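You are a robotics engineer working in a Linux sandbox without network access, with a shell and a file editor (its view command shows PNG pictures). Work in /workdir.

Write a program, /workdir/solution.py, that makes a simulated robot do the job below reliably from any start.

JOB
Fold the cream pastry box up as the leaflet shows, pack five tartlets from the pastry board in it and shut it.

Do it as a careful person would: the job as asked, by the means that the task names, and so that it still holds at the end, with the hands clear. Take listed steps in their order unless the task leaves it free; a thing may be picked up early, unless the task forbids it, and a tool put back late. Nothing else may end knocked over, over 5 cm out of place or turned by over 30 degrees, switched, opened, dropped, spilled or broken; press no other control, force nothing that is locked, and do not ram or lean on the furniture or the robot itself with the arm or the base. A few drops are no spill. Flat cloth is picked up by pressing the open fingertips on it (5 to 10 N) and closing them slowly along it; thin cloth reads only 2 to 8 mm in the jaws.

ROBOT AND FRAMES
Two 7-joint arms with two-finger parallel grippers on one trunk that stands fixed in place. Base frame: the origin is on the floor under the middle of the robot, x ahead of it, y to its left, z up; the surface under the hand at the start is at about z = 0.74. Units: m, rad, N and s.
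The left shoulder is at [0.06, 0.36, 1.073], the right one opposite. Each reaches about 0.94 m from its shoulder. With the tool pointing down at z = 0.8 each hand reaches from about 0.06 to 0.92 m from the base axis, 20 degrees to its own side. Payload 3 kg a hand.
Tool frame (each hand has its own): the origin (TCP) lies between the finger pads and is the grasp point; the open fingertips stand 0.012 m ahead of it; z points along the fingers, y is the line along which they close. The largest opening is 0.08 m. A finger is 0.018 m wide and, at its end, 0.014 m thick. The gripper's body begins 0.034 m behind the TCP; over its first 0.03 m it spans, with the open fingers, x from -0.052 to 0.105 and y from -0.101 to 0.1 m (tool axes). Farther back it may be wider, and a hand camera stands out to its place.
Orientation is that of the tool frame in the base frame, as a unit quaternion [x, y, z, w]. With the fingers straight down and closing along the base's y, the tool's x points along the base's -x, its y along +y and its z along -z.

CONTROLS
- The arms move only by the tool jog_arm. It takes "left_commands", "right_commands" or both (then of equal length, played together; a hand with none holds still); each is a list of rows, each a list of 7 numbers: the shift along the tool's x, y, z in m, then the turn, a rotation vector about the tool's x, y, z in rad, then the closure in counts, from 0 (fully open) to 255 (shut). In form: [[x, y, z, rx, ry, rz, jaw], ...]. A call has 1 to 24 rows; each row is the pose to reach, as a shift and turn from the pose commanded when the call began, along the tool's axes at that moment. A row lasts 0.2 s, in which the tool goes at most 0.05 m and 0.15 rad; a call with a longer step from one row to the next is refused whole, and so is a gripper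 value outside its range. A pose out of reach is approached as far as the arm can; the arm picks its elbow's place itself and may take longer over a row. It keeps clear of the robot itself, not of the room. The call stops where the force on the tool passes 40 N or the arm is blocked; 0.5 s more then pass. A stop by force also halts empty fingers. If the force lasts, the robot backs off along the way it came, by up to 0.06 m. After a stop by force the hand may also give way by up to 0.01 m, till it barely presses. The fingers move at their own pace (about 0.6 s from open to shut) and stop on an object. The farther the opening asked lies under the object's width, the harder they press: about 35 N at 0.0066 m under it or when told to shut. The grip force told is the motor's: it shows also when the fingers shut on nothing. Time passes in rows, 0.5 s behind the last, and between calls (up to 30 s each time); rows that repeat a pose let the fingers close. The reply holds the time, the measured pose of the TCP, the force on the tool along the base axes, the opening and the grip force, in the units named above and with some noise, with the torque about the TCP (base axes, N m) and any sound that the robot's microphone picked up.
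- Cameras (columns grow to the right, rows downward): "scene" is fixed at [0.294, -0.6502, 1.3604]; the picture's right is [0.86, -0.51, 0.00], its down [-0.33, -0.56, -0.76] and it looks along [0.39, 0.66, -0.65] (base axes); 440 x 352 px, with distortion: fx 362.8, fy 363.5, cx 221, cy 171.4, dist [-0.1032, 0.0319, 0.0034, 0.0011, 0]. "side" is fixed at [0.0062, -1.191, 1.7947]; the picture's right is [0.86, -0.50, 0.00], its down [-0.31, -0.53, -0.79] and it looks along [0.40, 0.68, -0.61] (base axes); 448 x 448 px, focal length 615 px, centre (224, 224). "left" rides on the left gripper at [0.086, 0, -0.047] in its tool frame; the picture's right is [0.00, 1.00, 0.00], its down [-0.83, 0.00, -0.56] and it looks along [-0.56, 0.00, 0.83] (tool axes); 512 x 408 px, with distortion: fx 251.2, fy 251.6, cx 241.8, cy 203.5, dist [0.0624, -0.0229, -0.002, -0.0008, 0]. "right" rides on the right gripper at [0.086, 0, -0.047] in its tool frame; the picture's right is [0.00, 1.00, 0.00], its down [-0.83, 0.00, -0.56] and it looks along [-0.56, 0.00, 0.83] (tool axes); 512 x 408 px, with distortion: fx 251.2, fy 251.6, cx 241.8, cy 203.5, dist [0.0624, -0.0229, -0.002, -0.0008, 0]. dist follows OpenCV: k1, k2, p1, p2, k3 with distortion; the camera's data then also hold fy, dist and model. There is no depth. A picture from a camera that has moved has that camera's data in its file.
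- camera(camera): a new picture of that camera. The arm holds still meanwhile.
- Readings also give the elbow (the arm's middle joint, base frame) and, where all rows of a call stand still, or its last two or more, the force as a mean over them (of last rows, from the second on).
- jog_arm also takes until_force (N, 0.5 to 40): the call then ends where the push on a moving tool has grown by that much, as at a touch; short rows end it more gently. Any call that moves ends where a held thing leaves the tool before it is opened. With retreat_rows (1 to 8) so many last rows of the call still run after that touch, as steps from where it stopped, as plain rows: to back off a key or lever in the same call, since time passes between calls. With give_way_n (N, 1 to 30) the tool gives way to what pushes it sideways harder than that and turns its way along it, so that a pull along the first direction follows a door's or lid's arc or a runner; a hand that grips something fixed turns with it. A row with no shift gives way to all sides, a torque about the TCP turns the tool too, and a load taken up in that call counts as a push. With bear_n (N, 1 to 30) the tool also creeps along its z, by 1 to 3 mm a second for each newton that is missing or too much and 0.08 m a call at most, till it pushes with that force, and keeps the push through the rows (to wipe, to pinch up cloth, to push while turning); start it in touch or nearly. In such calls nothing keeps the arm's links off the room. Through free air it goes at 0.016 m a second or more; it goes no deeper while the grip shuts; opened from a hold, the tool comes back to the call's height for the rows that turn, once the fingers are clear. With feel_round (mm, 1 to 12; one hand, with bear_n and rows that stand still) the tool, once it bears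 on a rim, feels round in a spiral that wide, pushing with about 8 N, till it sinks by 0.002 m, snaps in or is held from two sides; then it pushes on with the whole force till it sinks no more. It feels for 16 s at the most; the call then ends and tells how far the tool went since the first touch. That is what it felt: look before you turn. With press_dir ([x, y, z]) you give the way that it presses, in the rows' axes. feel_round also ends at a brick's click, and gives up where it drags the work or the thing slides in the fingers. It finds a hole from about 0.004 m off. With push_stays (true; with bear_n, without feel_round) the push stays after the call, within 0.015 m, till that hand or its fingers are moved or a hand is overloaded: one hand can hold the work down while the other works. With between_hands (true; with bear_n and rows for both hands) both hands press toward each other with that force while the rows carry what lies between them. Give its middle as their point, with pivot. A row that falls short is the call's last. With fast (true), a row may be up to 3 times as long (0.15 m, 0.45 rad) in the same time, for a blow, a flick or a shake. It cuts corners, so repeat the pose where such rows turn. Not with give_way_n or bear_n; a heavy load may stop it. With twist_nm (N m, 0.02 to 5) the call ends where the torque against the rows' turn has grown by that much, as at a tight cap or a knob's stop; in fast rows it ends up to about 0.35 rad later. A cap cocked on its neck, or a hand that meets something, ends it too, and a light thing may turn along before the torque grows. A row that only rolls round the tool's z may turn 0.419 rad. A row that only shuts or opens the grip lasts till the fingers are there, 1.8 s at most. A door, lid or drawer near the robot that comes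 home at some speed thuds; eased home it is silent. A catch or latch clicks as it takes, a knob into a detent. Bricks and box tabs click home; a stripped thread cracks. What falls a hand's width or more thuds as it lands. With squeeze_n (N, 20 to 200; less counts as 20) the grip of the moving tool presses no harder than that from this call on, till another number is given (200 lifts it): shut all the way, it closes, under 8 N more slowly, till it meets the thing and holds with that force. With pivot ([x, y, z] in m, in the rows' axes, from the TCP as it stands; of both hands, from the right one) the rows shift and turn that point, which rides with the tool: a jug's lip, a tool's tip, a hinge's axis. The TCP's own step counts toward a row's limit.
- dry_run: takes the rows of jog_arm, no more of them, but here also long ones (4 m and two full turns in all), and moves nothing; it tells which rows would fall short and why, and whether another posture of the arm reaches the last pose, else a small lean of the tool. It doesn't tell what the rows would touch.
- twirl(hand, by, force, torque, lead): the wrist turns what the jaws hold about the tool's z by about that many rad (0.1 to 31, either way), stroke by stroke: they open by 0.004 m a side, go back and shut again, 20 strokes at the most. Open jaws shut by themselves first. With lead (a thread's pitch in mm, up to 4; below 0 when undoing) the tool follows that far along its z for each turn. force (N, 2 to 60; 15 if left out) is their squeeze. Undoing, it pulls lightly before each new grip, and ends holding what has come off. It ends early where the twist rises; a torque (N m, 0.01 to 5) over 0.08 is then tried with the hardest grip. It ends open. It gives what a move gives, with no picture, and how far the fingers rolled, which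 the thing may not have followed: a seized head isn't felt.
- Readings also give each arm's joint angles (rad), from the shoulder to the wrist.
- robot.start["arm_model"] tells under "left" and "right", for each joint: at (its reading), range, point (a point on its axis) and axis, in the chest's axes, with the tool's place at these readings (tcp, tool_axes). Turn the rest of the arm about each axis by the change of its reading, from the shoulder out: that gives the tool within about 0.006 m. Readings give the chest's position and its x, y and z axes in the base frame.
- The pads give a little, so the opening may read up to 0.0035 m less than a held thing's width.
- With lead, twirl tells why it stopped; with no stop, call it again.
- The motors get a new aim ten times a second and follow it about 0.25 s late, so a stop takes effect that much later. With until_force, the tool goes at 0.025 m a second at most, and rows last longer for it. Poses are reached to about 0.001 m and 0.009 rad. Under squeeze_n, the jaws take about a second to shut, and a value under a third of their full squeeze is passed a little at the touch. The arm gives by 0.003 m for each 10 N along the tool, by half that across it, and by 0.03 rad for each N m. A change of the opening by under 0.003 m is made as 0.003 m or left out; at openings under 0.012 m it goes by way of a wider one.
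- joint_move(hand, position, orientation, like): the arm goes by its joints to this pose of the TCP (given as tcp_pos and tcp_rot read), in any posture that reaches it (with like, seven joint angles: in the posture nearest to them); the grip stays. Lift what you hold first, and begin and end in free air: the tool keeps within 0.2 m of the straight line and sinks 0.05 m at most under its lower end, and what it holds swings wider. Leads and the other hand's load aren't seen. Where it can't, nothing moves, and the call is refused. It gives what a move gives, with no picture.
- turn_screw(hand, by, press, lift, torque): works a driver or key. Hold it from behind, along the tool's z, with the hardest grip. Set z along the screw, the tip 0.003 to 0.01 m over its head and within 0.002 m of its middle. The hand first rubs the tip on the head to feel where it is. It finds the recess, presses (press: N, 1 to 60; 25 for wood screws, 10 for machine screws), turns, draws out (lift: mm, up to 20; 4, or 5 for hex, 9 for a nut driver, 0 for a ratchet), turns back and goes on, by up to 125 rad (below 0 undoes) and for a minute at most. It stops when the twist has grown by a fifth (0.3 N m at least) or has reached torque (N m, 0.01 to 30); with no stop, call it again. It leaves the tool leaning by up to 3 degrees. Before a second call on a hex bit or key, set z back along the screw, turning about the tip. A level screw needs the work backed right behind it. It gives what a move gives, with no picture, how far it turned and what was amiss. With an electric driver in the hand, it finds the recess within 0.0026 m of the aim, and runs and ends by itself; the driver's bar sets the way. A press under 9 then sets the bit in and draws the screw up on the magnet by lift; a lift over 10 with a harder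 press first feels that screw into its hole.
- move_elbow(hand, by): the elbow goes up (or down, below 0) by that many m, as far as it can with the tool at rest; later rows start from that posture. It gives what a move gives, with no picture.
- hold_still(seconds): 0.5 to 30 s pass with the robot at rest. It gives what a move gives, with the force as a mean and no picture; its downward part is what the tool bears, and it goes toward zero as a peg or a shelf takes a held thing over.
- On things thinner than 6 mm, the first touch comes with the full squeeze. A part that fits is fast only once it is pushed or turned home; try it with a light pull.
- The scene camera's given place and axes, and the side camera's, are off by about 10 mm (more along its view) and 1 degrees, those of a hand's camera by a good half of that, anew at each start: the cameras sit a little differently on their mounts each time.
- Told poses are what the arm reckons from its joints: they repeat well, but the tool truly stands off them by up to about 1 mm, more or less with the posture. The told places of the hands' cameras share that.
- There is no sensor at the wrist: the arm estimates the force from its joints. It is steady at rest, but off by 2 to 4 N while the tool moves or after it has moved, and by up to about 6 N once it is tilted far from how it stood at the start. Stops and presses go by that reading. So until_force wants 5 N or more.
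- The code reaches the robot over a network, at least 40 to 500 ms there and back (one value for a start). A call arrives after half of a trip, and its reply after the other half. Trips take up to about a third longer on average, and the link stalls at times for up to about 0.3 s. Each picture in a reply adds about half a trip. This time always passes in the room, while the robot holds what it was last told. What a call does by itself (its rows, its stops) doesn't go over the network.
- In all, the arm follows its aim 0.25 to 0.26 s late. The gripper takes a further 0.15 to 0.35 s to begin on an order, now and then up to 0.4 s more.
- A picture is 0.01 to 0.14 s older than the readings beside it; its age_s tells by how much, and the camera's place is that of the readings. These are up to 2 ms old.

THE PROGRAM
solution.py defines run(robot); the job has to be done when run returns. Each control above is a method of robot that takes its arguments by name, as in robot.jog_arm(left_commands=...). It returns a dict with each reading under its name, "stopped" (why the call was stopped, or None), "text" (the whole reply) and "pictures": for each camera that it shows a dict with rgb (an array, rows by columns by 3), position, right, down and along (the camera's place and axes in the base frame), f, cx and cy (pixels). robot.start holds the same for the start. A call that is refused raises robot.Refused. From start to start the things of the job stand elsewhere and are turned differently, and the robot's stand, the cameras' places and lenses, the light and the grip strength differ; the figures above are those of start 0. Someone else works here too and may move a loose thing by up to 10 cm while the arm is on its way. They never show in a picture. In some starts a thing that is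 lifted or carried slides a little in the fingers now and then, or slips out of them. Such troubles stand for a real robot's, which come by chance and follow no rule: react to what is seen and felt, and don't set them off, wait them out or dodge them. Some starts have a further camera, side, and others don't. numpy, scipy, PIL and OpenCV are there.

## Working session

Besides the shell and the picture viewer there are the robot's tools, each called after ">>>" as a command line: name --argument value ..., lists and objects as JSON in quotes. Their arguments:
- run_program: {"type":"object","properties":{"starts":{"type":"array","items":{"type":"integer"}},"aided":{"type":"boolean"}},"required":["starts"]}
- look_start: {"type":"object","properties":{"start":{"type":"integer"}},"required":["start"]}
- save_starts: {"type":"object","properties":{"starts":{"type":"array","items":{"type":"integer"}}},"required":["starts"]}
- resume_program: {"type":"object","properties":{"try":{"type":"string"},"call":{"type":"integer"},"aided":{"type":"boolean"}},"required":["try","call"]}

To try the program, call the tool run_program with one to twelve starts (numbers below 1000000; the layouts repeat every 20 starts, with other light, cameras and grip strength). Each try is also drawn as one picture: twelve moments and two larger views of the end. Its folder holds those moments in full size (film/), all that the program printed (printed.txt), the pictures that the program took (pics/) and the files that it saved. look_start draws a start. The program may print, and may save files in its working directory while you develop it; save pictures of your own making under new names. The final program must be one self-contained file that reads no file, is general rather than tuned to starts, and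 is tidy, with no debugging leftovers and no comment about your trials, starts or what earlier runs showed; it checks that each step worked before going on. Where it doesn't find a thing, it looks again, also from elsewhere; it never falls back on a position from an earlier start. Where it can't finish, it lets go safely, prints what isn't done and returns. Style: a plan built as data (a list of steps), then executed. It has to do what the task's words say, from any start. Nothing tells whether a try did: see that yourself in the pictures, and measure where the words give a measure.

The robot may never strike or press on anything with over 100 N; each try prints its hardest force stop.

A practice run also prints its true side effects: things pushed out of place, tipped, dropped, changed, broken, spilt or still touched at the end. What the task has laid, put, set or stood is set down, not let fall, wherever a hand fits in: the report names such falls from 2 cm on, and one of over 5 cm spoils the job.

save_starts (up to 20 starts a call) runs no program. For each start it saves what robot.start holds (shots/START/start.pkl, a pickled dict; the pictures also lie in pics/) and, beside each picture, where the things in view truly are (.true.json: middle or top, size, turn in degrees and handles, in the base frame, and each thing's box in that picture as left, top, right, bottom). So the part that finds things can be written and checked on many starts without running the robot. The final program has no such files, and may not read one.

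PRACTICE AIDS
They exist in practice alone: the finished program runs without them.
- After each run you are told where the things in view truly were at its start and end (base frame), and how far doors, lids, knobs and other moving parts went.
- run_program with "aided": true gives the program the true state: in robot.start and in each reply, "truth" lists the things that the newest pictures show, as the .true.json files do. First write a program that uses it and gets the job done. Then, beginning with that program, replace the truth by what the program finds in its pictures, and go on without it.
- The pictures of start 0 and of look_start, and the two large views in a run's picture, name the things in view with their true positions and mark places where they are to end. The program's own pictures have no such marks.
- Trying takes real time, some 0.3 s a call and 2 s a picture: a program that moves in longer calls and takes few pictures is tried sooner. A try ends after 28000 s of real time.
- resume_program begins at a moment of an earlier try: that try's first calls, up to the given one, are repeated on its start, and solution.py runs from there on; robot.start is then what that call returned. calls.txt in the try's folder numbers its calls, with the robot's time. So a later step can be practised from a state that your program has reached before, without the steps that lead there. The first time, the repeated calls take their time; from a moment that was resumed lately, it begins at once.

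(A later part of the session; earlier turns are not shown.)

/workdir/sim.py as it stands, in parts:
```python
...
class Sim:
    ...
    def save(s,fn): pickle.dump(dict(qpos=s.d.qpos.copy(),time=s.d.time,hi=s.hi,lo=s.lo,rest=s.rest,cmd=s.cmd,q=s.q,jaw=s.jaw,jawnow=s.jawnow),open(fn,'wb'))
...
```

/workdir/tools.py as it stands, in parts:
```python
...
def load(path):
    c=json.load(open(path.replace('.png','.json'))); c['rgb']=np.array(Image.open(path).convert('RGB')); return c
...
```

```bash
cd /workdir; cat sim.py; cat tools.py; cat d1.py; cat g.sh mk.py t1.py show.sh e4.py e5.py
```

```text
"""My own rough model of the card blank and two floating hands, with the robot's API."""
import numpy as np, mujoco, pickle, cv2
from scipy.spatial.transform import Rotation as Rot
import kin
T=1.5
def sx(poly,s): return [(s*x,y) for x,y in poly]
PAN={}  # name: parent, pivot, axis, polygons, crease length
def R_(x0,x1,y0,y1): return [(x0,y0),(x1,y0),(x1,y1),(x0,y1)]
PAN['box']=(None,(0,0),None,[R_(-96.5,96.5,-65.3,74),R_(-96.5,96.5,-74,-69.7),R_(-96.5,-72,-69.7,-65.3),R_(72,96.5,-69.7,-65.3),R_(-35,35,-69.7,-65.3)],0)
for s,n in((1,'right'),(-1,'left')):
    PAN[n+' side']=('box',(s*96.5,0),(0,-s,0),[sx(R_(96.5,144.5,-71,71),s)],142)
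    PAN[n+' front ear']=(n+' side',(s*121,-71),(-1,0,0),[sx([(99.5,-71),(99.5,-130),(133,-130),(143,-112),(143,-71)],s)],44)
    PAN[n+' back ear']=(n+' side',(s*121,71),(1,0,0),[sx([(99.5,71),(99.5,125.5),(133,125.5),(143,107),(143,71)],s)],44)
PAN['front wall']=('box',(0,-74),(-1,0,0),[R_(-98,98,-122,-74)],193)
PAN['wall top']=('front wall',(0,-122),(-1,0,0),[R_(-94,94,-129,-122)],188)
PAN['inner wall']=('wall top',(0,-129),(-1,0,0),[[(-94,-129),(94,-129),(89,-175),(-89,-175)],R_(37,70,-177.3,-175),R_(-70,-37,-177.3,-175)],188)
PAN['back wall']=('box',(0,74),(1,0,0),[R_(-96.5,96.5,74,122)],193)
PAN['lid']=('back wall',(0,122),(1,0,0),[R_(-92,92,122,260)],184)
PAN['lid flap']=('lid',(0,260),(1,0,0),[[(-86,260),(86,260),(75,300),(-75,300)]],172)
for s,n in((1,'right'),(-1,'left')):
    PAN[n+' lid wing']=('lid',(s*92,191),(0,-s,0),[sx([(92,128),(105,134),(117,146),(132,173),(132,238),(92,252)],s)],125)
def f(v): return ' '.join(f'{a:.6f}' for a in np.ravel(v))
def build(mu_pad=1.0,edge=0.40):
    assets=[]
    def body(n):
        par,piv,ax,polys,L=PAN[n]; piv=np.array(piv,float)
        pp=np.array(PAN[par][1]) if par else 0
        s=f'<body name="{n}" pos="{f([*((piv-pp)/1000),0])}">'+(f'<joint name="{n}" axis="{f(ax)}" damping="{L*4e-5}" armature="2e-5" frictionloss="{L*7e-5}"/>' if par else '<freejoint name="box"/>')
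        for i,p in enumerate(polys):
            p=np.array(p,float)-piv; com='class="card"'
            if len(p)==4 and len(set(p[:,0]))==2 and len(set(p[:,1]))==2:
                s+=f'<geom name="{n}.{i}" {com} type="box" pos="{f([*p.mean(0)/1000,0])}" size="{f([*np.ptp(p,axis=0)/2000,T/1000])}"/>'
            else:
                assets.append(f'<mesh name="{n}{i}" vertex="{f([[x/1000,y/1000,z/1000] for x,y in p for z in(-T,T)])}"/>'); s+=f'<geom name="{n}.{i}" {com} type="mesh" mesh="{n}{i}"/>'
        return s+''.join(body(c) for c in PAN if PAN[c][0]==n)+'</body>'
    blank=body('box')
    v=[]
    for s in(1,-1):
        for y in(1,14): v+=[(s*6.7,y,12.1),(s*8.1,y,11.7),(s*8.7,y,10.3)]
        v+=[(s*10.5,26,-25),(s*10.5,26,-36),(s*10.5,11,-25),(s*10.5,11,-36),(s*8.7,8,-7)]
    assets.append(f'<mesh name="fin" vertex="{f(np.array(v)/1000)}"/>')
    v=[(sx_*x,sy*y,z) for sx_ in(1,-1) for sy in(1,-1) for x,y,z in((17,93,-34),(24,101,-42),(28,101,-70),(28,96,-110),(20,88,-122))]
    assets.append(f'<mesh name="hand" vertex="{f(np.array(v)/1000)}"/>')
    hands='';act=''
    for h in('left','right'):
        fin=''
        for k,q in(('a','1 0 0 0'),('b','0 0 0 1')):
            fin+=f'''<body name="{h}_{k}" quat="{q}" gravcomp="1"><inertial pos="0 0 0" mass="0.05" diaginertia="1e-5 1e-5 1e-5"/><joint name="{h}_{k}" type="slide" axis="0 1 0" range="0 0.04" armature="0.2" damping="60"/>
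            <geom name="{h} finger{k}" class="rob" type="mesh" mesh="fin" friction="{mu_pad}" rgba=".8 .8 .8 1"/><geom name="{h} pad{k}" class="pad" type="box" size=".0085 .004 .0085" pos="0 .0055 .0034"/>'''
            for i,(x,z,hz) in enumerate(((.0055,.009,.003),(-.0055,.009,.003),(.0055,-.0021,.0035),(-.0055,-.0021,.0035))):
                fin+=f'<geom name="{h} pad{k}{i}" class="pad" type="box" size=".003 .002 {hz}" pos="{x} .002 {z}"/>'
            fin+='</body>'
        hands+=f'''<body name="{h}_ref" mocap="true"><site name="{h}_ref"/></body><body name="{h}" gravcomp="1"><joint name="{h}" type="free"/><inertial pos="0 0 0" mass="2" diaginertia=".02 .02 .02"/><site name="{h}"/>
        <geom name="{h} body" class="rob" type="mesh" mesh="hand"/><geom name="{h} block" class="rob" type="box" pos="-.039 0 -.058" size=".013 .017 .017" rgba=".15 .15 .15 1"/>
        <geom name="{h} cam" class="rob" type="box" pos=".089 0 -.064" size=".013 .014 .013" euler="0 -34 0" rgba=".15 .15 .15 1"/><geom name="{h} stalk" class="rob" type="capsule" fromto=".08 0 -.07 .028 0 -.09" size=".006" rgba=".15 .15 .15 1"/>
        <geom name="{h} wrist" class="rob" type="cylinder" pos="0 0 -.18" size=".045 .07"/>{fin}</body>'''
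        for i in range(6):
            g=np.eye(6)[i]; act+=f'<position site="{h}" refsite="{h}_ref" gear="{f(g)}" kp="{2500 if i<3 else 33}" kv="{130 if i<3 else 1.5}"/>'
    for h in('left','right'): act+=f'<position name="{h}_j" joint="{h}_a" kp="10000" forcerange="-70 70"/>'
    eq=''.join(f'<joint joint1="{h}_a" joint2="{h}_b" solref="0.003 1" solimp="0.99 0.999 0.001"/>' for h in('left','right'))
    ex=''.join(f'<exclude body1="{h}_a" body2="{h}_b"/>' for h in('left','right'))
    return f'''<mujoco><option timestep="0.001" integrator="implicitfast" cone="elliptic" impratio="10"/>
    <default><geom solref="0.005 1" solimp="0.97 0.999 0.0005"/><default class="card"><geom density="170" friction="0.5" rgba=".85 .75 .55 1"/></default><default class="rob"><geom friction="0.3" rgba=".9 .9 .95 1" mass="0"/></default><default class="pad"><geom friction="{mu_pad}" rgba=".2 .2 .2 1" mass="0"/></default></default>
    <asset>{''.join(assets)}</asset><worldbody><geom name="table" type="box" pos="{edge+.4} 0 .72" size=".4 .9 .02" friction="0.05" rgba=".45 .35 .25 1"/>{blank}{hands}</worldbody><equality>{eq}</equality><contact>{ex}</contact><actuator>{act}</actuator></mujoco>'''
class Refused(Exception): pass
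class Sim:
    Refused=Refused
    def __init__(s,xy=(0.60,-0.17),yaw=180,mu=1.0,tau=1.2,hard=0.0,keep=0.65,edge=0.4,snap=None,rests=None,fast=False):
        s.m=mujoco.MjModel.from_xml_string(build(mu,edge)); s.d=mujoco.MjData(s.m); m,d=s.m,s.d
        s.names=[n for n in PAN if n!='box']; s.jid=np.array([m.joint(n).id for n in s.names]); s.qa=m.jnt_qposadr[s.jid]
        s.ty=np.array([PAN[n][4]*tau/1000*{'lid flap':0.35}.get(n,1) for n in s.names]); s.keepf=keep; s.y0=np.radians(12)
        s.hi=np.full(len(s.names),s.y0); s.lo=-s.hi; s.rest=s.hi*0
        d.joint('box').qpos[:]=[*xy,0.7415,*Rot.from_euler('z',yaw,degrees=True).as_quat(scalar_first=True)]
        s.fast=fast; s.hard=hard
        sh=lambda n:''.join(w[0] for w in n.split()).upper() if ' ' in n else n
        for i,n in enumerate(s.names):
            v=(rests or {}); s.rest[i]=d.qpos[s.qa[i]]=np.radians(v.get(sh(n),v.get(sh(n)[1:],0)))
        s.hi=np.maximum(s.hi,s.rest/keep+s.y0)
        s.cmd={};s.q={};s.jaw={};s.jawnow={}
        for h,y in(('left',0.3),('right',-0.25)):
            s.cmd[h]=(np.array([0.55,y,1.02]),np.diag([-1.,1,-1])); s.jaw[h]=s.jawnow[h]=0.04
            d.joint(h).qpos[:]=[*s.cmd[h][0],0,0,1,0]; d.joint(h+'_a').qpos=d.joint(h+'_b').qpos=0.04
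            s.q[h]=kin.ik(h,*s.cmd[h])[0]
        s.film=[];s.touch={};s.warn=[]
        import os; m.body('box').mass[0]+=float(os.environ.get('LOAD',0))
        if snap:
            z=pickle.load(open(snap,'rb')); d.qpos[:]=z.pop('qpos'); d.time=z.pop('time'); s.__dict__.update(z)
        for h in s.cmd: s.aim(h,*s.cmd[h])
        s.steps(50); s.start=s.reply()
    def save(s,fn): pickle.dump(dict(qpos=s.d.qpos.copy(),time=s.d.time,hi=s.hi,lo=s.lo,rest=s.rest,cmd=s.cmd,q=s.q,jaw=s.jaw,jawnow=s.jawnow),open(fn,'wb'))
    def aim(s,h,p,R):
        i=s.m.body(h+'_ref').mocapid[0]; s.d.mocap_pos[i]=p; s.d.mocap_quat[i]=Rot.from_matrix(R).as_quat(scalar_first=True)
    def relax(s,dt):
        th=s.d.qpos[s.qa]; r=s.rest; y=s.y0
        goal=np.sign(th)*s.keepf*np.maximum(0,abs(th)-y); g=r.copy()
        up=th>r+y; dn=th<r-y
        g=np.where(up,np.maximum(r,np.where(th>0,goal,th-y)),np.where(dn,np.minimum(r,np.where(th<0,goal,th+y)),r))
        s.rest=r+(g-r)*(1-np.exp(-dt/2.0)); s.hi=np.maximum(s.hi,th); s.lo=np.minimum(s.lo,th)
        s.m.jnt_stiffness[s.jid]=s.ty/np.maximum(y,np.maximum(s.hi-s.rest,np.where(s.rest>0,0,s.rest-s.lo)))*(1+s.hard*np.maximum(0,abs(th)-y)); s.m.qpos_spring[s.qa]=s.rest
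    def steps(s,n,speed=1):
        m,d=s.m,s.d
        for _ in range(n//5):
            s.relax(0.005*speed)
            for k,h in enumerate(('left','right')):
                s.jawnow[h]+=np.clip(s.jaw[h]-s.jawnow[h],-0.00033,0.00033); d.ctrl[12+k]=s.jawnow[h]
            mujoco.mj_step(m,d,5)
    def contacts(s):
        m,d=s.m,s.d; F=np.zeros(6); acc={}
        for i in range(d.ncon):
            a,b=(m.geom(g).name.split('.')[0].rstrip('0123') for g in d.contact.geom[i])
            isr=lambda n:n.split()[-1] in('fingera','fingerb','pada','padb','body','block','cam','stalk','wrist')
            if isr(a) or isr(b):
                mujoco.mj_contactForce(m,d,i,F); k=f'{a}|{b}' if isr(a) else f'{b}|{a}'; acc[k]=acc.get(k,0)+F[0]
        for k,v in acc.items():
            if v>0.2: s.touch[k]=max(s.touch.get(k,0),v)
    def force(s,h):
        return (s.d.site(h).xpos-s.d.site(h+'_ref').xpos)*2500
    def jog_arm(s,left_commands=None,right_commands=None,**kw):
        rows={h:r for h,r in(('left',left_commands),('right',right_commands)) if r}
        base=dict(s.cmd); n=len(next(iter(rows.values()))); stopped=None; assert n<=24
        for i in range(n):
            seg={}
            for h,r in rows.items():
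                r=np.array(r[i]); p0,R0=s.cmd[h]; p=base[h][0]+base[h][1]@r[:3]; R=base[h][1]@Rot.from_rotvec(r[3:6]).as_matrix()
                rv=Rot.from_matrix(R0.T@R).as_rotvec()
                if np.linalg.norm(p-p0)>0.0501 or np.linalg.norm(rv)>0.1501: raise Refused(f'row {i}')
                seg[h]=(p0,p,R0,rv); s.cmd[h]=(p,R); s.jaw[h]=0.04*(1-r[6]/255) if r[6]<254.5 else -0.0055
                if s.fast: continue
                s.q[h],e=kin.ik(h,p,R,s.q[h],it=40)
                if e>0.002: s.warn.append(f'{h} REACH {e*1000:.0f} q={np.round(s.q[h],2)}')
                z,nm=kin.lowest(h,s.q[h])
                if z<0.76 and nm[:2] not in('ha','bl','ca'): s.warn.append(f'{h} LOW {nm} {z:.3f}')
            c=(1,) if s.fast else kin.clearance(s.q['left'],s.q['right'])
            if c[0]<0.008: s.warn.append(f'CLEAR {c[0]*1000:.0f} {c[1]} {c[2]}')
            for k in range(1,11):
                for h,(p0,p,R0,rv) in seg.items(): s.aim(h,p0+(p-p0)*k/10,R0@Rot.from_rotvec(rv*k/10).as_matrix())
                s.steps(20)
                if k%5==0: s.contacts()
            s.film.append(s.d.qpos.copy())
            for h in s.cmd:
                if np.linalg.norm(s.force(h))>40: s.warn.append(f'{h} FORCE {np.linalg.norm(s.force(h)):.0f} row {i}')
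        s.steps(500); s.contacts(); s.film.append(s.d.qpos.copy())
        return s.reply()
    def joint_move(s,hand,position,orientation,like):
        h=hand; s.cmd[h]=(np.array(position),Rot.from_quat(orientation).as_matrix()); s.q[h]=kin.ik(h,*s.cmd[h],like)[0]
        s.d.joint(h).qpos[:]=[*position,orientation[3],*orientation[:3]]; s.aim(h,*s.cmd[h]); s.steps(50); return s.reply()
    def hold_still(s,seconds): s.steps(600,seconds/0.6); return s.reply()
    def reply(s):
        d=s.d; r=dict(time_s=round(d.time,1),stopped=None,pictures={})
        for h in s.cmd:
            r[h+'_tcp_pos']=np.round(d.site(h).xpos,4).tolist(); r[h+'_tcp_rot']=Rot.from_matrix(d.site(h).xmat.reshape(3,3)).as_quat().tolist()
            r[h+'_ft_force']=r[h+'_mean force']=np.round(s.force(h),1).tolist(); r[h+'_finger_gap']=2*d.joint(h+'_a').qpos[0]; r[h+'_joint angles']=s.q[h].tolist(); r[h+'_gripper_force']=round(abs(d.actuator(h+'_j').force[0])/2,1)
        B=d.body('box').xmat.reshape(3,3)
        r['truth']=[dict(name='cream pastry box',centre=np.round(d.body('box').xpos,3).tolist(),yaw=round(float(np.degrees(np.arctan2(B[1,0],B[0,0]))),1),tilt=round(float(np.degrees(np.arccos(min(1,B[2,2]))))))]
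        r['truth']+=[dict(name='cream pastry box '+n,pivot=d.body(n).xpos.tolist(),centre=d.body(n).xipos.tolist(),now=float(np.degrees(d.qpos[a]))) for n,a in zip(s.names,s.qa)]
        w=s.warn; w=w if len(w)<3 else [w[0],f'..{len(w)}..',min(w,key=lambda t:int(t.split()[1]) if t.startswith('CLEAR') else 99),w[-1]]
        r['text']='\n'.join(w+['{'+', '.join(f"{k.replace('left ','L.',1) if k.startswith('left') else k.replace('right ','R.',1)} {v:.0f}" for k,v in s.touch.items())+'}']); s.warn=[]; s.touch={}
        return r
    def render(s,qpos=None,eye=(0.3,-0.25,0.3),at=None,W=320,H=240,fov=38):
        m=s.m; d=mujoco.MjData(m); d.qpos[:]=s.d.qpos if qpos is None else qpos; mujoco.mj_forward(m,d)
        b=d.body('box'); yaw=np.arctan2(b.xmat[3],b.xmat[0]); B=Rot.from_euler('z',yaw).as_matrix()
        at=b.xpos+B@np.array((0,0,0.04) if at is None else at); e=at+B@np.array(eye)
        z=(at-e)/np.linalg.norm(at-e); x=np.cross(z,[0,1e-3,1]); x/=np.linalg.norm(x); y=np.cross(z,x); fo=H/2/np.tan(np.radians(fov/2))
        U,V=np.meshgrid(np.arange(W)-W/2,np.arange(H)-H/2); D=z+U[...,None]/fo*x+V[...,None]/fo*y; n=W*H
        gid=np.zeros(n,np.int32); dist=np.zeros(n); nor=np.zeros(3*n)
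        mujoco.mj_multiRay(m,d,e,D.ravel(),None,1,-1,gid,dist,nor,n,5.0)
        N=nor.reshape(H,W,3); G=gid.reshape(H,W); sh=0.55+0.3*np.abs(N@z)+0.2*(N@np.array([0.3,0.5,0.8]))
        im=np.where(G[...,None]>=0,m.geom_rgba[G,:3]*sh[...,None],0.6)
        Bd=m.geom_bodyid[G]; im[1:][(Bd[1:]!=Bd[:-1])]*=0.5; im[:,1:][(Bd[:,1:]!=Bd[:,:-1])]*=0.5
        return (np.clip(im,0,1)*255).astype(np.uint8)
    def sheet(s,fn,n=12,cols=4,span=None,**kw):
        a,b=span or (0,len(s.film)); idx=np.linspace(a,b-1,n).astype(int)
        ims=[cv2.putText(s.render(s.film[i],**kw),str(i),(3,14),0,0.5,(255,255,255)) for i in idx]
        cv2.imwrite(fn,np.vstack([np.hstack(ims[i:i+cols]) for i in range(0,n,cols)])[...,::-1])
import json, numpy as np, cv2
from PIL import Image, ImageDraw
def load(path):
    c=json.load(open(path.replace('.png','.json'))); c['rgb']=np.array(Image.open(path).convert('RGB')); return c
def project(c,P):
    P=np.asarray(P,float)-np.array(c['position']); x=P@np.array(c['right']); y=P@np.array(c['down']); z=P@np.array(c['along'])
    x=x/z;y=y/z
    k1,k2,p1,p2,k3=c.get('dist',[0]*5); r=x*x+y*y; g=1+k1*r+k2*r*r+k3*r**3
    u=x*g+2*p1*x*y+p2*(r+2*x*x); v=y*g+p1*(r+2*y*y)+2*p2*x*y
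    return np.stack([c['f']*u+c['cx'],c.get('fy',c['f'])*v+c['cy']],-1)
def rect(c,o,ex,ey,xr,yr,res):
    X,Y=np.meshgrid(np.arange(xr[0],xr[1],res),np.arange(yr[1],yr[0],-res))
    P=np.array(o)+X[...,None]*np.array(ex)+Y[...,None]*np.array(ey)
    uv=project(c,P).astype(np.float32)
    return cv2.remap(c['rgb'],uv[...,0],uv[...,1],cv2.INTER_CUBIC)
def grid(a,xr,yr,res,step=20):
    im=Image.fromarray(a); d=ImageDraw.Draw(im); k=1/res/1000
    for x in range(int(np.ceil(xr[0]*1000/step))*step,int(xr[1]*1000),step):
        u=(x-xr[0]*1000)*k; d.line([(u,0),(u,im.height)],fill=(0,0,255) if x==0 else (120,160,255)); d.text((u+2,2),str(x),fill=(255,0,0))
    for y in range(int(np.ceil(yr[0]*1000/step))*step,int(yr[1]*1000),step):
        v=(yr[1]*1000-y)*k; d.line([(0,v),(im.width,v)],fill=(0,0,255) if y==0 else (120,160,255)); d.text((2,v+2),str(y),fill=(255,0,0))
    return np.array(im)
def view(pos,az,pitch):
    """camera at pos, standing out from the hand toward az, looking inward by pitch from straight down"""
    d=np.array([cosd(az),sind(az),0]); l=pitch-34.1
    R=frame(-Z*cosd(l)-d*sind(l),x=d); return np.array(pos)-R@CAMP,R
X=np.array([1.,0,0]); Y=np.array([0,1.,0]); cosd=lambda a:np.cos(np.radians(a)); sind=lambda a:np.sin(np.radians(a))
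def aim(c,az,pitch,h,ahead=8):
    d=np.array([cosd(az),sind(az),0]); return view(np.array([c[0],c[1],0.74+h])+d*h*np.tan(np.radians(pitch-ahead)),az,pitch)
def run(robot):
    A=Arms(robot); data=[]
    def shot(h,tag):
        r=robot.camera(camera=h); A.note(r); data.append(dict(tag=tag,hand=h,keys=list(r),pos=A.last[h+'_tcp_pos'],rot=A.last[h+'_tcp_rot'],gap=A.last[h+'_finger_gap'],truth=r['truth'])); json.dump(data,open('data.json','w'))
    def go(h,g,tag): A.play({h:A.line(h,[(*g,0)],0.048,0.148)+[(*g,0)]},tag)
    A.play({'right':A.line('right',[(*view((0.46,-0.18,1.19),180,22),0)],0.048),'left':A.line('left',[(*view((0.48,0.20,1.17),180,24),0)],0.048)},'overview')
    shot('right','over'); shot('left','over')
    o,B=boxpose(A); c=o+B@np.array([0,0.05,0]); log(o,c)
    go('left',view((0.52,0.34,1.12),150,30),'away')
    for az,pitch,h in((180,24,0.32),(270,28,0.30),(345,28,0.32)):
        go('right',aim(c,az,pitch,h),f'r{az}'); shot('right',f'c{az}')
    go('right',(np.array([0.55,-0.50,1.02]),frame(-Z,x=[0,-1,0])),'park')
    c=o+B@np.array([0,-0.02,0])
    for az,pitch,p in((165,34,(0.46,-0.02,1.06)),(90,38,(0.60,0.10,1.03)),(40,40,(0.72,0.08,1.05))):
        go('left',view(p,az,pitch),f'l{az}'); shot('left',f'c{az}')
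#!/bin/bash
python3 t1.py "$@" | sed 's/[LR][BF]E=[0-9]* //g; s/[LR]S=[0-9]* //g; s/\(FW\|WT\|IW\)=[0-9]* //g; s/L.pad.|\(front\|inner\) wall [0-9]*,* *//g; s/, 0.74[12]\]/]/; s/ g80.0//; s/finger/f/g' | grep -vE "${V:-XXX}" | cut -c1-${W:-230}
"""mk.py script [try call]: assemble solution.py from lib0 + script (+ the commanded pose at a resumed call)"""
import sys,json,glob
st=None
if len(sys.argv)>2:
    d='runs/'+sys.argv[2]; t=[float(l.split()[1]) for l in open(d+'/calls.txt') if l.split()[0]==sys.argv[3]][0]
    for f in glob.glob(d+'/**/state.txt',recursive=True):
        for l in open(f):
            j=json.loads(l)
            if j['t']<=t+0.11: st=j
    if st: print('state at',st['t'],'for',t); st['t']=t
open('solution.py','w').write(f'STATE={st!r}\n'+open('lib0.py').read()+open(sys.argv[1]).read().replace("exec(open('ops.py').read())",open('ops.py').read()))
import time,sys,re
STATE=None
exec(open('lib0.py').read())
def log(*a):
    t=' '.join(str(x) for x in a); t=re.sub(r'e\[[^\]]*\] [\d.]+ ','',t); t=t.replace(', 0.741]',']').replace('  ',' ')
    print(t[:300])
from sim import Sim
import os
arg=sys.argv[2] if len(sys.argv)>2 else ''
rests={k:float(v) for k,v in(a.split('=') for a in arg.split())} if '=' in arg else None
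robot=Sim((rests or {}).get('X',0.60)*np.array([1,0])+[0,(rests or {}).get('Y',-0.203)],180,edge=0.415,snap=arg if 'pkl' in arg else None,rests=rests)
exec(open(sys.argv[1]).read())
if 'pkl' not in arg:
    for h in HANDS: robot.start=robot.joint_move(h,PARK[h][0],Rot.from_matrix(frame(-Z,x=[0,1 if h=='left' else -1,0])).as_quat(),PARK[h][1])
STATE=dict(t=robot.start['time_s'],p={h:robot.cmd[h][0] for h in HANDS},R={h:robot.cmd[h][1] for h in HANDS},jaw={h:jawof(2*robot.jaw[h]) for h in HANDS})
t=time.time(); run(robot); robot.sheet('tmp/a.png',**globals().get('VIEW',dict(eye=(0.35,-0.35,0.25))))
#!/bin/bash
d=${D:-$(ls -dt runs/*/ | head -1)}; echo $d; cat $(find $d -name log.txt) | sed 's/, 0.74[0-2]\]/]/; s/  */ /g; s/ g80.0//; s/ t0//; s/box //' | grep -vE "${V:-XXX}" | grep -E "${G:-.}" | sed -E "s/ (${H:-XXX})=[-0-9]*//g" | sed "s/e\[[^]]*\] [0-9.]* //g; s/\b\(${H:-XXX}\)=[-0-9]* *//g" | cut -c1-${W:-260}
exec(open('ops.py').read())
VIEW=dict(eye=(-0.45,-0.1,0.2),at=(0,0.04,0.07))
def run(robot):
    s=Job(robot); A=s.A
    s.shut(); snap(robot,'shut')
exec(open('ops.py').read())
def run(robot):
    s=Job(robot); A=s.A
    s.ears(); s.tray(); s.lid(); s.shut(); A.cam('side')
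```

```bash
cd /workdir; cat kin.py; ls runs/055_start26 runs/055_start26/pics; cat runs/055_start26/pics/*_right.json | head -40; python3 -c "
import json;d=json.load(open('runs/055_start26/data.json'));print(type(d));x=d[0] if isinstance(d,list) else d;print(json.dumps(x)[:2500])"
```

```text
"""Offline arm model (panda DH, left arm mirrored) with capsule clearance."""
import numpy as np
from scipy.spatial.transform import Rotation as Rot
LO=np.array([-2.862,-1.728,-2.862,0.5,-2.862,-0.576,-3.648]);HI=np.array([2.862,1.728,2.862,3.037,2.862,3.124,2.077])
M=np.diag([1.,-1,1])
def _T(a,d,al,th):
    ca,sa,c,s=np.cos(al),np.sin(al),np.cos(th),np.sin(th)
    return np.array([[c,-s,0,a],[s*ca,c*ca,-sa,-d*sa],[s*sa,c*sa,ca,d*ca],[0,0,0,1]])
h=np.pi/2
DH=[(0,0,0),(0,0,-h),(0,.316,h),(.0825,0,h),(-.0825,.384,-h),(0,0,h),(.088,0,h)]
SG=np.array([1,1,1,-1,1,-1,1.]);OF=np.array([0,0,0,0,0,np.pi,np.pi/4])
def chain(q):
    T=np.eye(4);T[:3,3]=[.06,-.36,1.073];out=[]
    for (a,d,al),t in zip(DH,q*SG+OF):
        T=T@_T(a,d,al,t);out.append(T)
    out.append(T@_T(0,.207,0,-np.pi/4+np.pi))
    return out
def mir(hand,p,R):
    return (p,R) if hand=='right' else (M@p,M@R@M)
def fk(hand,q):
    T=chain(np.array(q))[-1];return mir(hand,T[:3,3],T[:3,:3])
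HOME=np.array([0.25,0.1,0.1,2.08,0,0.96,0.37])
def ik(hand,p,R,q0=None,it=200,pull=0.02):
    p,R=mir(hand,np.array(p,float),R)
    if q0 is None:
        q=HOME.copy(); az=np.arctan2(p[1]+.36,p[0]-.06); q[0]=az*0.75;q[2]=az*0.25
        cam=np.arctan2(R[1,0],R[0,0]); q[6]=(az-(cam-np.pi)+3.9)%(2*np.pi)-3.9
    else: q=np.array(q0,float)
    for i in range(it):
        C=chain(q);T=C[-1]
        e=np.r_[p-T[:3,3],0.3*Rot.from_matrix(R@T[:3,:3].T).as_rotvec()]
        if np.linalg.norm(e)<2e-5:break
        J=np.array([np.r_[np.cross(c[:3,2],T[:3,3]-c[:3,3]),0.3*c[:3,2]]*s for c,s in zip(C[:7],SG)]).T
        n=np.linalg.norm(e);e=e*min(1,0.05/n)
        q=np.clip(q+J.T@np.linalg.solve(J@J.T+2e-4*np.eye(6),e),LO,HI)
    return q,np.linalg.norm(e)
CAPS=[(2,(0,0,-.22),(0,0,-.07),.06),(3,(0,0,-.06),(0,0,.06),.06),(4,(0,0,-.31),(0,0,-.21),.06),(4,(0,.08,-.2),(0,.08,-.06),.03),(4,(0,.075,0),(0,.08,0),.05),
 (5,(0,0,-.07),(0,0,.01),.05),(5,(.088,0,0),(0,0,0),.048),(6,(0,0,-.04),(0,0,.065),.046),(7,(0,.06,-.125),(0,-.06,-.125),.03),
 (7,(0,.08,-.06),(0,-.08,-.06),.028),(7,(0,.08,-.085),(0,-.08,-.085),.028),(7,(-.035,0,-.058),(-.035,0,-.06),.024),(7,(.09,0,-.064),(.03,0,-.09),.018),(7,(0,0,-.03),(0,0,0),.016)]
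NAMES=['upper','elbow','fore','bar','barend','l6','l6b','l7','btn','hand','hand2','block','cam','fing']
def caps(hand,q):
    C=chain(np.array(q));A=[];B=[]
    for i,a,b,r in CAPS:
        T=C[i];A.append(T[:3,:3]@a+T[:3,3]);B.append(T[:3,:3]@b+T[:3,3])
    A,B=np.array(A),np.array(B)
    if hand=='left':A=A@M;B=B@M
    return A,B,np.array([c[3] for c in CAPS])
def clearance(ql,qr,skip_fing=True):
    t=np.linspace(0,1,9)[None,:,None]
    A,B,r=caps('left',ql);P=A[:,None]+(B-A)[:,None]*t
    A,B,r2=caps('right',qr);Q=A[:,None]+(B-A)[:,None]*t
    D=np.linalg.norm(P[:,None,:,None]-Q[None,:,None,:],axis=-1).min((2,3))-r[:,None]-r2[None]
    if skip_fing:D[-1,-1]=1
    i,j=np.unravel_index(D.argmin(),D.shape);return D[i,j],NAMES[i],NAMES[j]
def lowest(hand,q):
    A,B,r=caps(hand,q);z=(np.minimum(A[:,2],B[:,2])-r)[:-1];return z.min(),NAMES[z.argmin()]
if __name__=='__main__':
    print(fk('right',[0.265,0.101,0.098,2.086,-0.012,0.956,0.37]));print(fk('left',[-0.021,-0.161,-0.003,2.239,-0.002,1.065,-0.024]))
    print(fk('right',[0.304,1.162,0.159,0.391,0.063,2.084,0.421]))
def swivel(q):
    C=chain(np.array(q));S=C[0][:3,3];W=C[5][:3,3];E=C[3][:3,3];n=(W-S)/np.linalg.norm(W-S)
    up=np.array([0,0,1.])-n*n[2];up/=np.linalg.norm(up);e=E-S
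    return np.degrees(np.arctan2(e@np.cross(n,up),e@up))
def ik_sw(hand,p,R,sw,q=None):
    q=ik(hand,p,R,q)[0]
    for k in range(200):
        d=sw-swivel(q)
        if abs(d)<0.3: break
        C=chain(q);T=C[-1];J=np.array([np.r_[np.cross(c[:3,2],T[:3,3]-c[:3,3]),c[:3,2]]*s for c,s in zip(C[:7],SG)]).T
        n=np.linalg.svd(J)[2][-1];g=(swivel(q+1e-4*n)-swivel(q))/1e-4
        q=ik(hand,p,R,q+n*np.clip(d/g,-.05,.05))[0]
    return q
def margin(q): return float(np.minimum(q-LO,HI-q).min())
def postures(hand,p,R,n=40,seed=0):
    """distinct IK solutions sorted by swivel"""
    rng=np.random.default_rng(seed); out={}
    for k in range(n):
        q0=np.array([rng.uniform(-1.8,1.8),rng.uniform(0.2,1.4),rng.uniform(-1.8,1.8),2.2,rng.uniform(-1.5,1.5),1.0,rng.uniform(-3,1.5)])
        q,e=ik(hand,p,R,q0,it=120)
        if e<1e-3 and q[1]>0:
            key=(round(swivel(q)/15),abs(q[4])>2)
            if key not in out or margin(q)>margin(out[key]): out[key]=q
    return [out[k] for k in sorted(out)]
runs/055_start26:
calls.txt
data.json
film
film.png
log.txt
pics
printed.txt
solution.py
state.txt

runs/055_start26/pics:
000_left.json
000_left.png
000_right.json
000_right.png
000_scene.json
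000_scene.png
000_side.json
000_side.png
002_right.json
002_right.png
003_left.json
003_left.png
007_right.json
007_right.png
009_right.json
009_right.png
012_right.json
012_right.png
016_left.json
016_left.png
018_left.json
018_left.png
021_left.json
021_left.png
{"position": [0.4518, -0.1654, 1.0978], "right": [0.0003, 1.0, 0.0001], "down": [0.8265, -0.0003, 0.5629], "along": [0.5629, -0.0002, -0.8265], "f": 251.2, "cx": 241.8, "cy": 203.5, "fy": 251.6, "dist": [0.0624, -0.0229, -0.002, -0.0008, 0], "model": "radial", "age_s": 0.051}{"position": [0.4597, -0.1803, 1.1898], "right": [-0.0006, 1.0, 0.0035], "down": [0.9253, -0.0008, 0.3794], "along": [0.3794, 0.0036, -0.9253], "f": 251.2, "cx": 241.8, "cy": 203.5, "fy": 251.6, "dist": [0.0624, -0.0229, -0.002, -0.0008, 0], "model": "radial", "age_s": 0.033}{"position": [0.5705, -0.2502, 1.06], "right": [-0.0036, 1.0, 0.0041], "down": [0.9133, 0.0015, 0.4074], "along": [0.4074, 0.0052, -0.9133], "f": 251.2, "cx": 241.8, "cy": 203.5, "fy": 251.6, "dist": [0.0624, -0.0229, -0.002, -0.0008, 0], "model": "radial", "age_s": 0.032}{"position": [0.662, -0.3585, 1.0403], "right": [-1.0, 0.0035, 0.0028], "down": [0.0044, 0.8831, 0.469], "along": [-0.0008, 0.469, -0.8831], "f": 251.2, "cx": 241.8, "cy": 203.5, "fy": 251.6, "dist": [0.0624, -0.0229, -0.002, -0.0008, 0], "model": "radial", "age_s": 0.023}{"position": [0.7738, -0.2797, 1.0604], "right": [-0.2586, -0.966, -0.0018], "down": [-0.8535, 0.2277, 0.4686], "along": [-0.4522, 0.1228, -0.8834], "f": 251.2, "cx": 241.8, "cy": 203.5, "fy": 251.6, "dist": [0.0624, -0.0229, -0.002, -0.0008, 0], "model": "radial", "age_s": 0.046}<class 'list'>
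{"tag": "over", "hand": "right", "keys": ["stopped", "text", "taken", "truth", "pictures"], "pos": [0.5335, -0.1804, 1.1259], "rot": [-0.001, 0.995, 0.002, -0.104], "gap": 0.08, "truth": [{"name": "cream pastry box", "centre": [0.706, -0.226, 0.741], "size": [0.193, 0.148, 0.003], "yaw": 119.0, "tilt": 0, "foot_top_z": [0.74, 0.743]}, {"name": "tartlet", "centre": [0.812, 0.155, 0.761], "size": [0.05, 0.05, 0.018], "yaw": -165.0, "tilt": 0, "foot_top_z": [0.752, 0.77]}, {"name": "cream pastry box inside", "top": [0.704, -0.226, 0.743], "size": [0.166, 0.111], "yaw": 119.0}, {"name": "tartlet", "centre": [0.739, 0.114, 0.761], "size": [0.05, 0.05, 0.018], "yaw": -140.0, "tilt": 0, "foot_top_z": [0.752, 0.77]}, {"name": "tartlet", "centre": [0.809, 0.246, 0.761], "size": [0.05, 0.05, 0.018], "yaw": 120.0, "tilt": 0, "foot_top_z": [0.752, 0.77]}, {"name": "tartlet", "centre": [0.736, 0.204, 0.761], "size": [0.05, 0.05, 0.018], "yaw": 145.0, "tilt": 0, "foot_top_z": [0.752, 0.77]}, {"name": "tartlet", "centre": [0.663, 0.163, 0.761], "size": [0.05, 0.05, 0.018], "yaw": 170.0, "tilt": 0, "foot_top_z": [0.752, 0.77]}, {"name": "cream pastry box right back ear", "centre": [0.561, -0.168, 0.741], "handles": [[0.546, -0.182, 0.741]], "moves": "turns", "axis": [-0.49, 0.87, 0.0], "pivot": [0.585, -0.154, 0.741], "now": 0.0, "shut_open": [90.0, 0.0]}, {"name": "cream pastry box right lid wing", "centre": [0.482, -0.224, 0.741], "handles": [[0.466, -0.218, 0.741]], "moves": "turns", "axis": [0.87, 0.49, 0.0], "pivot": [0.494, -0.239, 0.741], "now": 0.0, "shut_open": [90.0, 0.0]}, {"name": "cream pastry box back wall", "centre": [0.62, -0.274, 0.741], "moves": "turns", "axis": [-0.49, 0.87, 0.0], "pivot": [0.641, -0.262, 0.741], "now": -0.0, "shut_open": [90.0, 0.0]}, {"name": "cream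 pastry box right side", "centre": [0.647, -0.12, 0.741], "moves": "turns", "axis": [0.87, 0.49, 0.0], "pivot": [0.658, -0.141, 0.741], "now": 0.0, "shut_open": [90.0, 0.0]}, {"name": "cream pastry box lid", "centre": [0.539, -0.319, 0.741], "moves": "turns", "axis": [-0.49, 0.87, 0.0], "pivot": [0.599, -0.285, 0.741], "now": -0.0, "shut_open": [90.0, 0.0]}, {"name": "pastry board", "centre": [0.756, 0.169, 0.746], "size": [0.16, 0.25, 0.012], "yaw": 120.0, "tilt": 0, "foot_top_z": [0.74, 0.752]}, {"name": "cream pastry box lid flap", "centre": [0.462, -0.362, 0.741], "handles": [[0.451, -0.368, 0.741]], "moves": "turns", "axis": [-0.49, 0.87, 0.0], "pivot": [0.479, -0.353, 0.741], "now": -
```

```bash
cd /workdir; python3 -c "
from PIL import Image
import glob
fs=sorted(glob.glob('runs/055_start26/pics/0*_left.png')+glob.glob('runs/055_start26/pics/0*_right.png'))[2:]
ims=[Image.open(f) for f in fs]
W=Image.new('RGB',(512*4,408*2))
for i,m in enumerate(ims): W.paste(m,(512*(i%4),408*(i//4)))
W.save('tmp/a.png')
print(fs)
"; python3 -c "
import pickle
d=pickle.load(open('/workdir/shots/0/start.pkl','rb'));print(d.keys());print({k:(v if k!='rgb' else v.shape) for k,v in d['pictures']['scene'].items()}); print(d['arm_model']['left'] if 'arm_model' in d else None)"
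```

```text
['runs/055_start26/pics/002_right.png', 'runs/055_start26/pics/003_left.png', 'runs/055_start26/pics/007_right.png', 'runs/055_start26/pics/009_right.png', 'runs/055_start26/pics/012_right.png', 'runs/055_start26/pics/016_left.png', 'runs/055_start26/pics/018_left.png', 'runs/055_start26/pics/021_left.png']
dict_keys(['stopped', 'text', 'time_s', 'left_tcp_pos', 'left_tcp_rot', 'left_ft_force', 'left_torque', 'left_finger_gap', 'left_gripper_force', 'left_joint angles', 'left_elbow', 'right_tcp_pos', 'right_tcp_rot', 'right_ft_force', 'right_torque', 'right_finger_gap', 'right_gripper_force', 'right_joint angles', 'right_elbow', 'chest position', 'chest axes', 'pictures', 'arm_model'])
{'position': array([ 0.294 , -0.6502,  1.3604]), 'right': array([ 0.8628, -0.5056,  0.    ]), 'down': array([-0.3275, -0.5588, -0.7619]), 'along': array([ 0.3853,  0.6574, -0.6476]), 'f': 362.8, 'cx': 221.0, 'cy': 171.4, 'fy': 363.5, 'dist': array([-0.1032,  0.0319,  0.0034,  0.0011,  0.    ]), 'model': 'radial', 'age_s': 0.1, 'rgb': (352, 440, 3)}
{'at': [-0.02025, -0.16022, -0.00436, 2.23891, -0.00209, 1.06395, -0.02409], 'range': [[-2.86234, 2.86234], [-1.72788, 1.72788], [-2.86234, 2.86234], [0.10472, 3.03687], [-2.86234, 2.86234], [-0.57596, 3.12414], [-3.64774, 2.07694]], 'point': [[0.06, 0.36, 0.0], [0.06, 0.36, 0.0], [0.0096, 0.359, 0.312], [0.091, 0.361, 0.3251], [0.4666, 0.3701, 0.2104], [0.4666, 0.3701, 0.2104], [0.5544, 0.3723, 0.1033]], 'axis': [[0.0, 0.0, -1.0], [-0.0203, 0.9998, 0.0], [0.1595, 0.0032, -0.9872], [-0.0245, 0.9997, -0.0007], [-0.8735, -0.0211, 0.4864], [-0.0235, 0.9997, 0.0012], [0.0012, -0.0012, 1.0]], 'slides': [False, False, False, False, False, False, False], 'tcp': [0.5543, 0.3724, 0.0033], 'tool_axes': [[-1.0, 0.0006, 0.0012], [0.0006, 1.0, 0.0012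], [-0.0012, 0.0012, -1.0]]}
```

View /workdir/tmp/a.png

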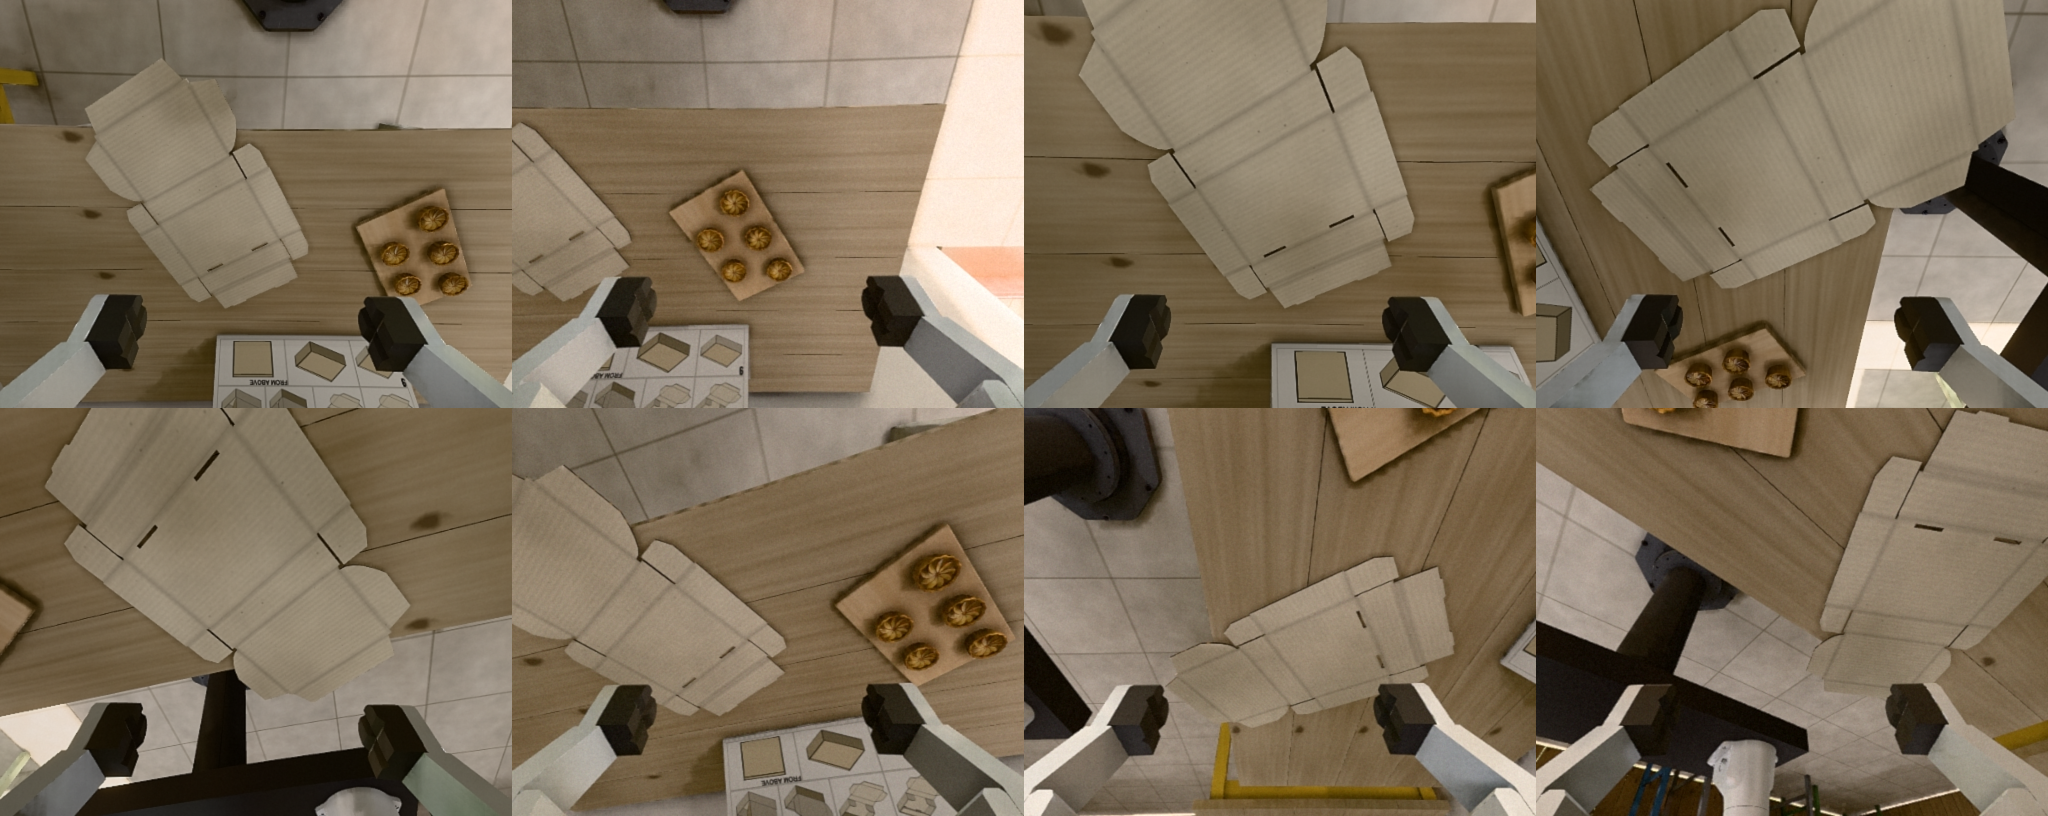

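```bash
cd /workdir; ls runs/049_start0/pics runs/050_start0/pics runs/053_start0/pics runs/045_start0/pics | grep png | tr '\n' ' '; python3 -c "
from PIL import Image
import glob
fs=sorted(glob.glob('runs/049_start0/pics/*_left.png')+glob.glob('runs/049_start0/pics/*_right.png'))
print(fs)
fs=fs[-4:]
ims=[Image.open(f) for f in fs]
W=Image.new('RGB',(512*2,408*2))
for i,m in enumerate(ims): W.paste(m,(512*(i%2),408*(i//2)))
W.resize((1536,1224),Image.LANCZOS).save('tmp/a.png')
"; cat runs/049_start0/log.txt | head -20 | cut -c1-300; ls runs/049_start0
```

```text
235_side.png 000_left.png 000_right.png 000_scene.png 000_side.png 001_side.png 003_left.png 005_left.png 012_left.png 022_left.png 033_left.png 045_left.png 056_left.png 061_left.png 213_left.png 214_side.png 222_left.png 223_side.png 232_left.png 233_side.png 242_left.png 243_side.png 251_left.png 252_side.png 261_left.png 292_side.png 293_scene.png ['runs/049_start0/pics/000_left.png', 'runs/049_start0/pics/000_right.png', 'runs/049_start0/pics/003_left.png', 'runs/049_start0/pics/005_left.png', 'runs/049_start0/pics/012_left.png', 'runs/049_start0/pics/022_left.png', 'runs/049_start0/pics/033_left.png', 'runs/049_start0/pics/045_left.png', 'runs/049_start0/pics/056_left.png', 'runs/049_start0/pics/061_left.png']
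[[0.637, 0.191, 0.761], [0.717, 0.164, 0.761], [0.557, 0.217, 0.761], [0.702, 0.253, 0.761], [0.622, 0.28, 0.761]]
[3.2]  l: e[ 0.  -0.4  0. ] 0.3 F[0.  0.4 0. ] g80.0  | box [0.665, -0.058, 0.741] 169.0 t0 
[5.0] over l: e[-0.5 -0.3 -0.4] 0.4 F[-2.2 -0.2 -0.3] g64.1  | box [0.665, -0.058, 0.741] 169.0 t0 
[6.8] down l: e[ 0.2 -0.6  0.2] 0.2 F[-0.2  0.4  0.2] g64.1  | box [0.665, -0.058, 0.741] 169.0 t0 
[9.0] grip l: e[ 0.2 -0.6 -0.1] 0.2 F[-0.3  0.2 -0.1] g49.9  | box [0.665, -0.058, 0.741] 169.0 t0 
GRIP 50 0.0499 0.2
[10.1] up l: e[-0.3 -0.5 -0.4] 0.2 F[ 0.   0.  -1.6] g49.9  | box [0.665, -0.058, 0.741] 169.0 t0 
[11.7] still  L [0.34, -0.02, -0.98] R [-1.4, -0.07, 0.79] box [0.665, -0.058, 0.741] 169.0 t0 
GRIP 50 0.0499 0.1 [0.34, -0.02, -0.98] [[0.637, 0.191, 0.761], [0.717, 0.164, 0.761], [0.557, 0.217, 0.761], [0.702, 0.253, 0.761], [0.622, 0.28, 0.761]]
[13.3] down l: e[ 0.3 -0.4  0.1] 0.2 F[ 1.   1.3 -0.3] g49.9  | box [0.665, -0.058, 0.741] 169.0 t0 
[15.7] off l: e[-0.2 -0.5  0.6] 0.2 F[-1.3  1.1 -1.9] g64.1  | box [0.665, -0.058, 0.741] 169.0 t0 
[17.0] over l: e[ 0.1  0.  -0. ] 0.3 F[ 2.5  2.  -1.6] g64.1  | box [0.665, -0.058, 0.741] 169.0 t0 
[18.6] down l: e[ 0.  -0.3  0. ] 0.2 F[-1.   0.6 -0.6] g64.1  | box [0.665, -0.058, 0.741] 169.0 t0 
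[21.0] grip l: e[ 0.1 -0.5 -0.1] 0.2 F[-0.1  0.8  0. ] g49.0  | box [0.665, -0.058, 0.741] 169.0 t0 
GRIP 49 0.049 0.6
[22.1] up l: e[-0.1 -0.5 -0.7] 0.2 F[-1.2 -0.7 -0.9] g49.0  | box [0.665, -0.058, 0.741] 169.0 t0 
[23.7] still  L [-0.12, 0.89, -0.58] R [-1.84, 0.69, 0.94] box [0.665, -0.058, 0.741] 169.0 t0 
GRIP 49 0.049 0.4 [-0.12, 0.89, -0.58] [[0.637, 0.191, 0.776], [0.718, 0.164, 0.761], [0.557, 0.217, 0.761], [0.702, 0.253, 0.761], [0.622, 0.28, 0.761]]
[25.3] down l: e[ 0.3 -0.5 -0.5] 0.2 F[-0.9  1.4  1.3] g49.0  | box [0.665, -0.058, 0.741] 169.0 t0 
[27.7] off l: e[-0.3 -0.4  0.2] 0.2 F[-1.4  0.1  0.3] g64.1  | box [0.665, -0.058, 0.741] 169.0 t0 
calls.txt
film
film.png
log.txt
pics
printed.txt
solution.py
state.txt
```

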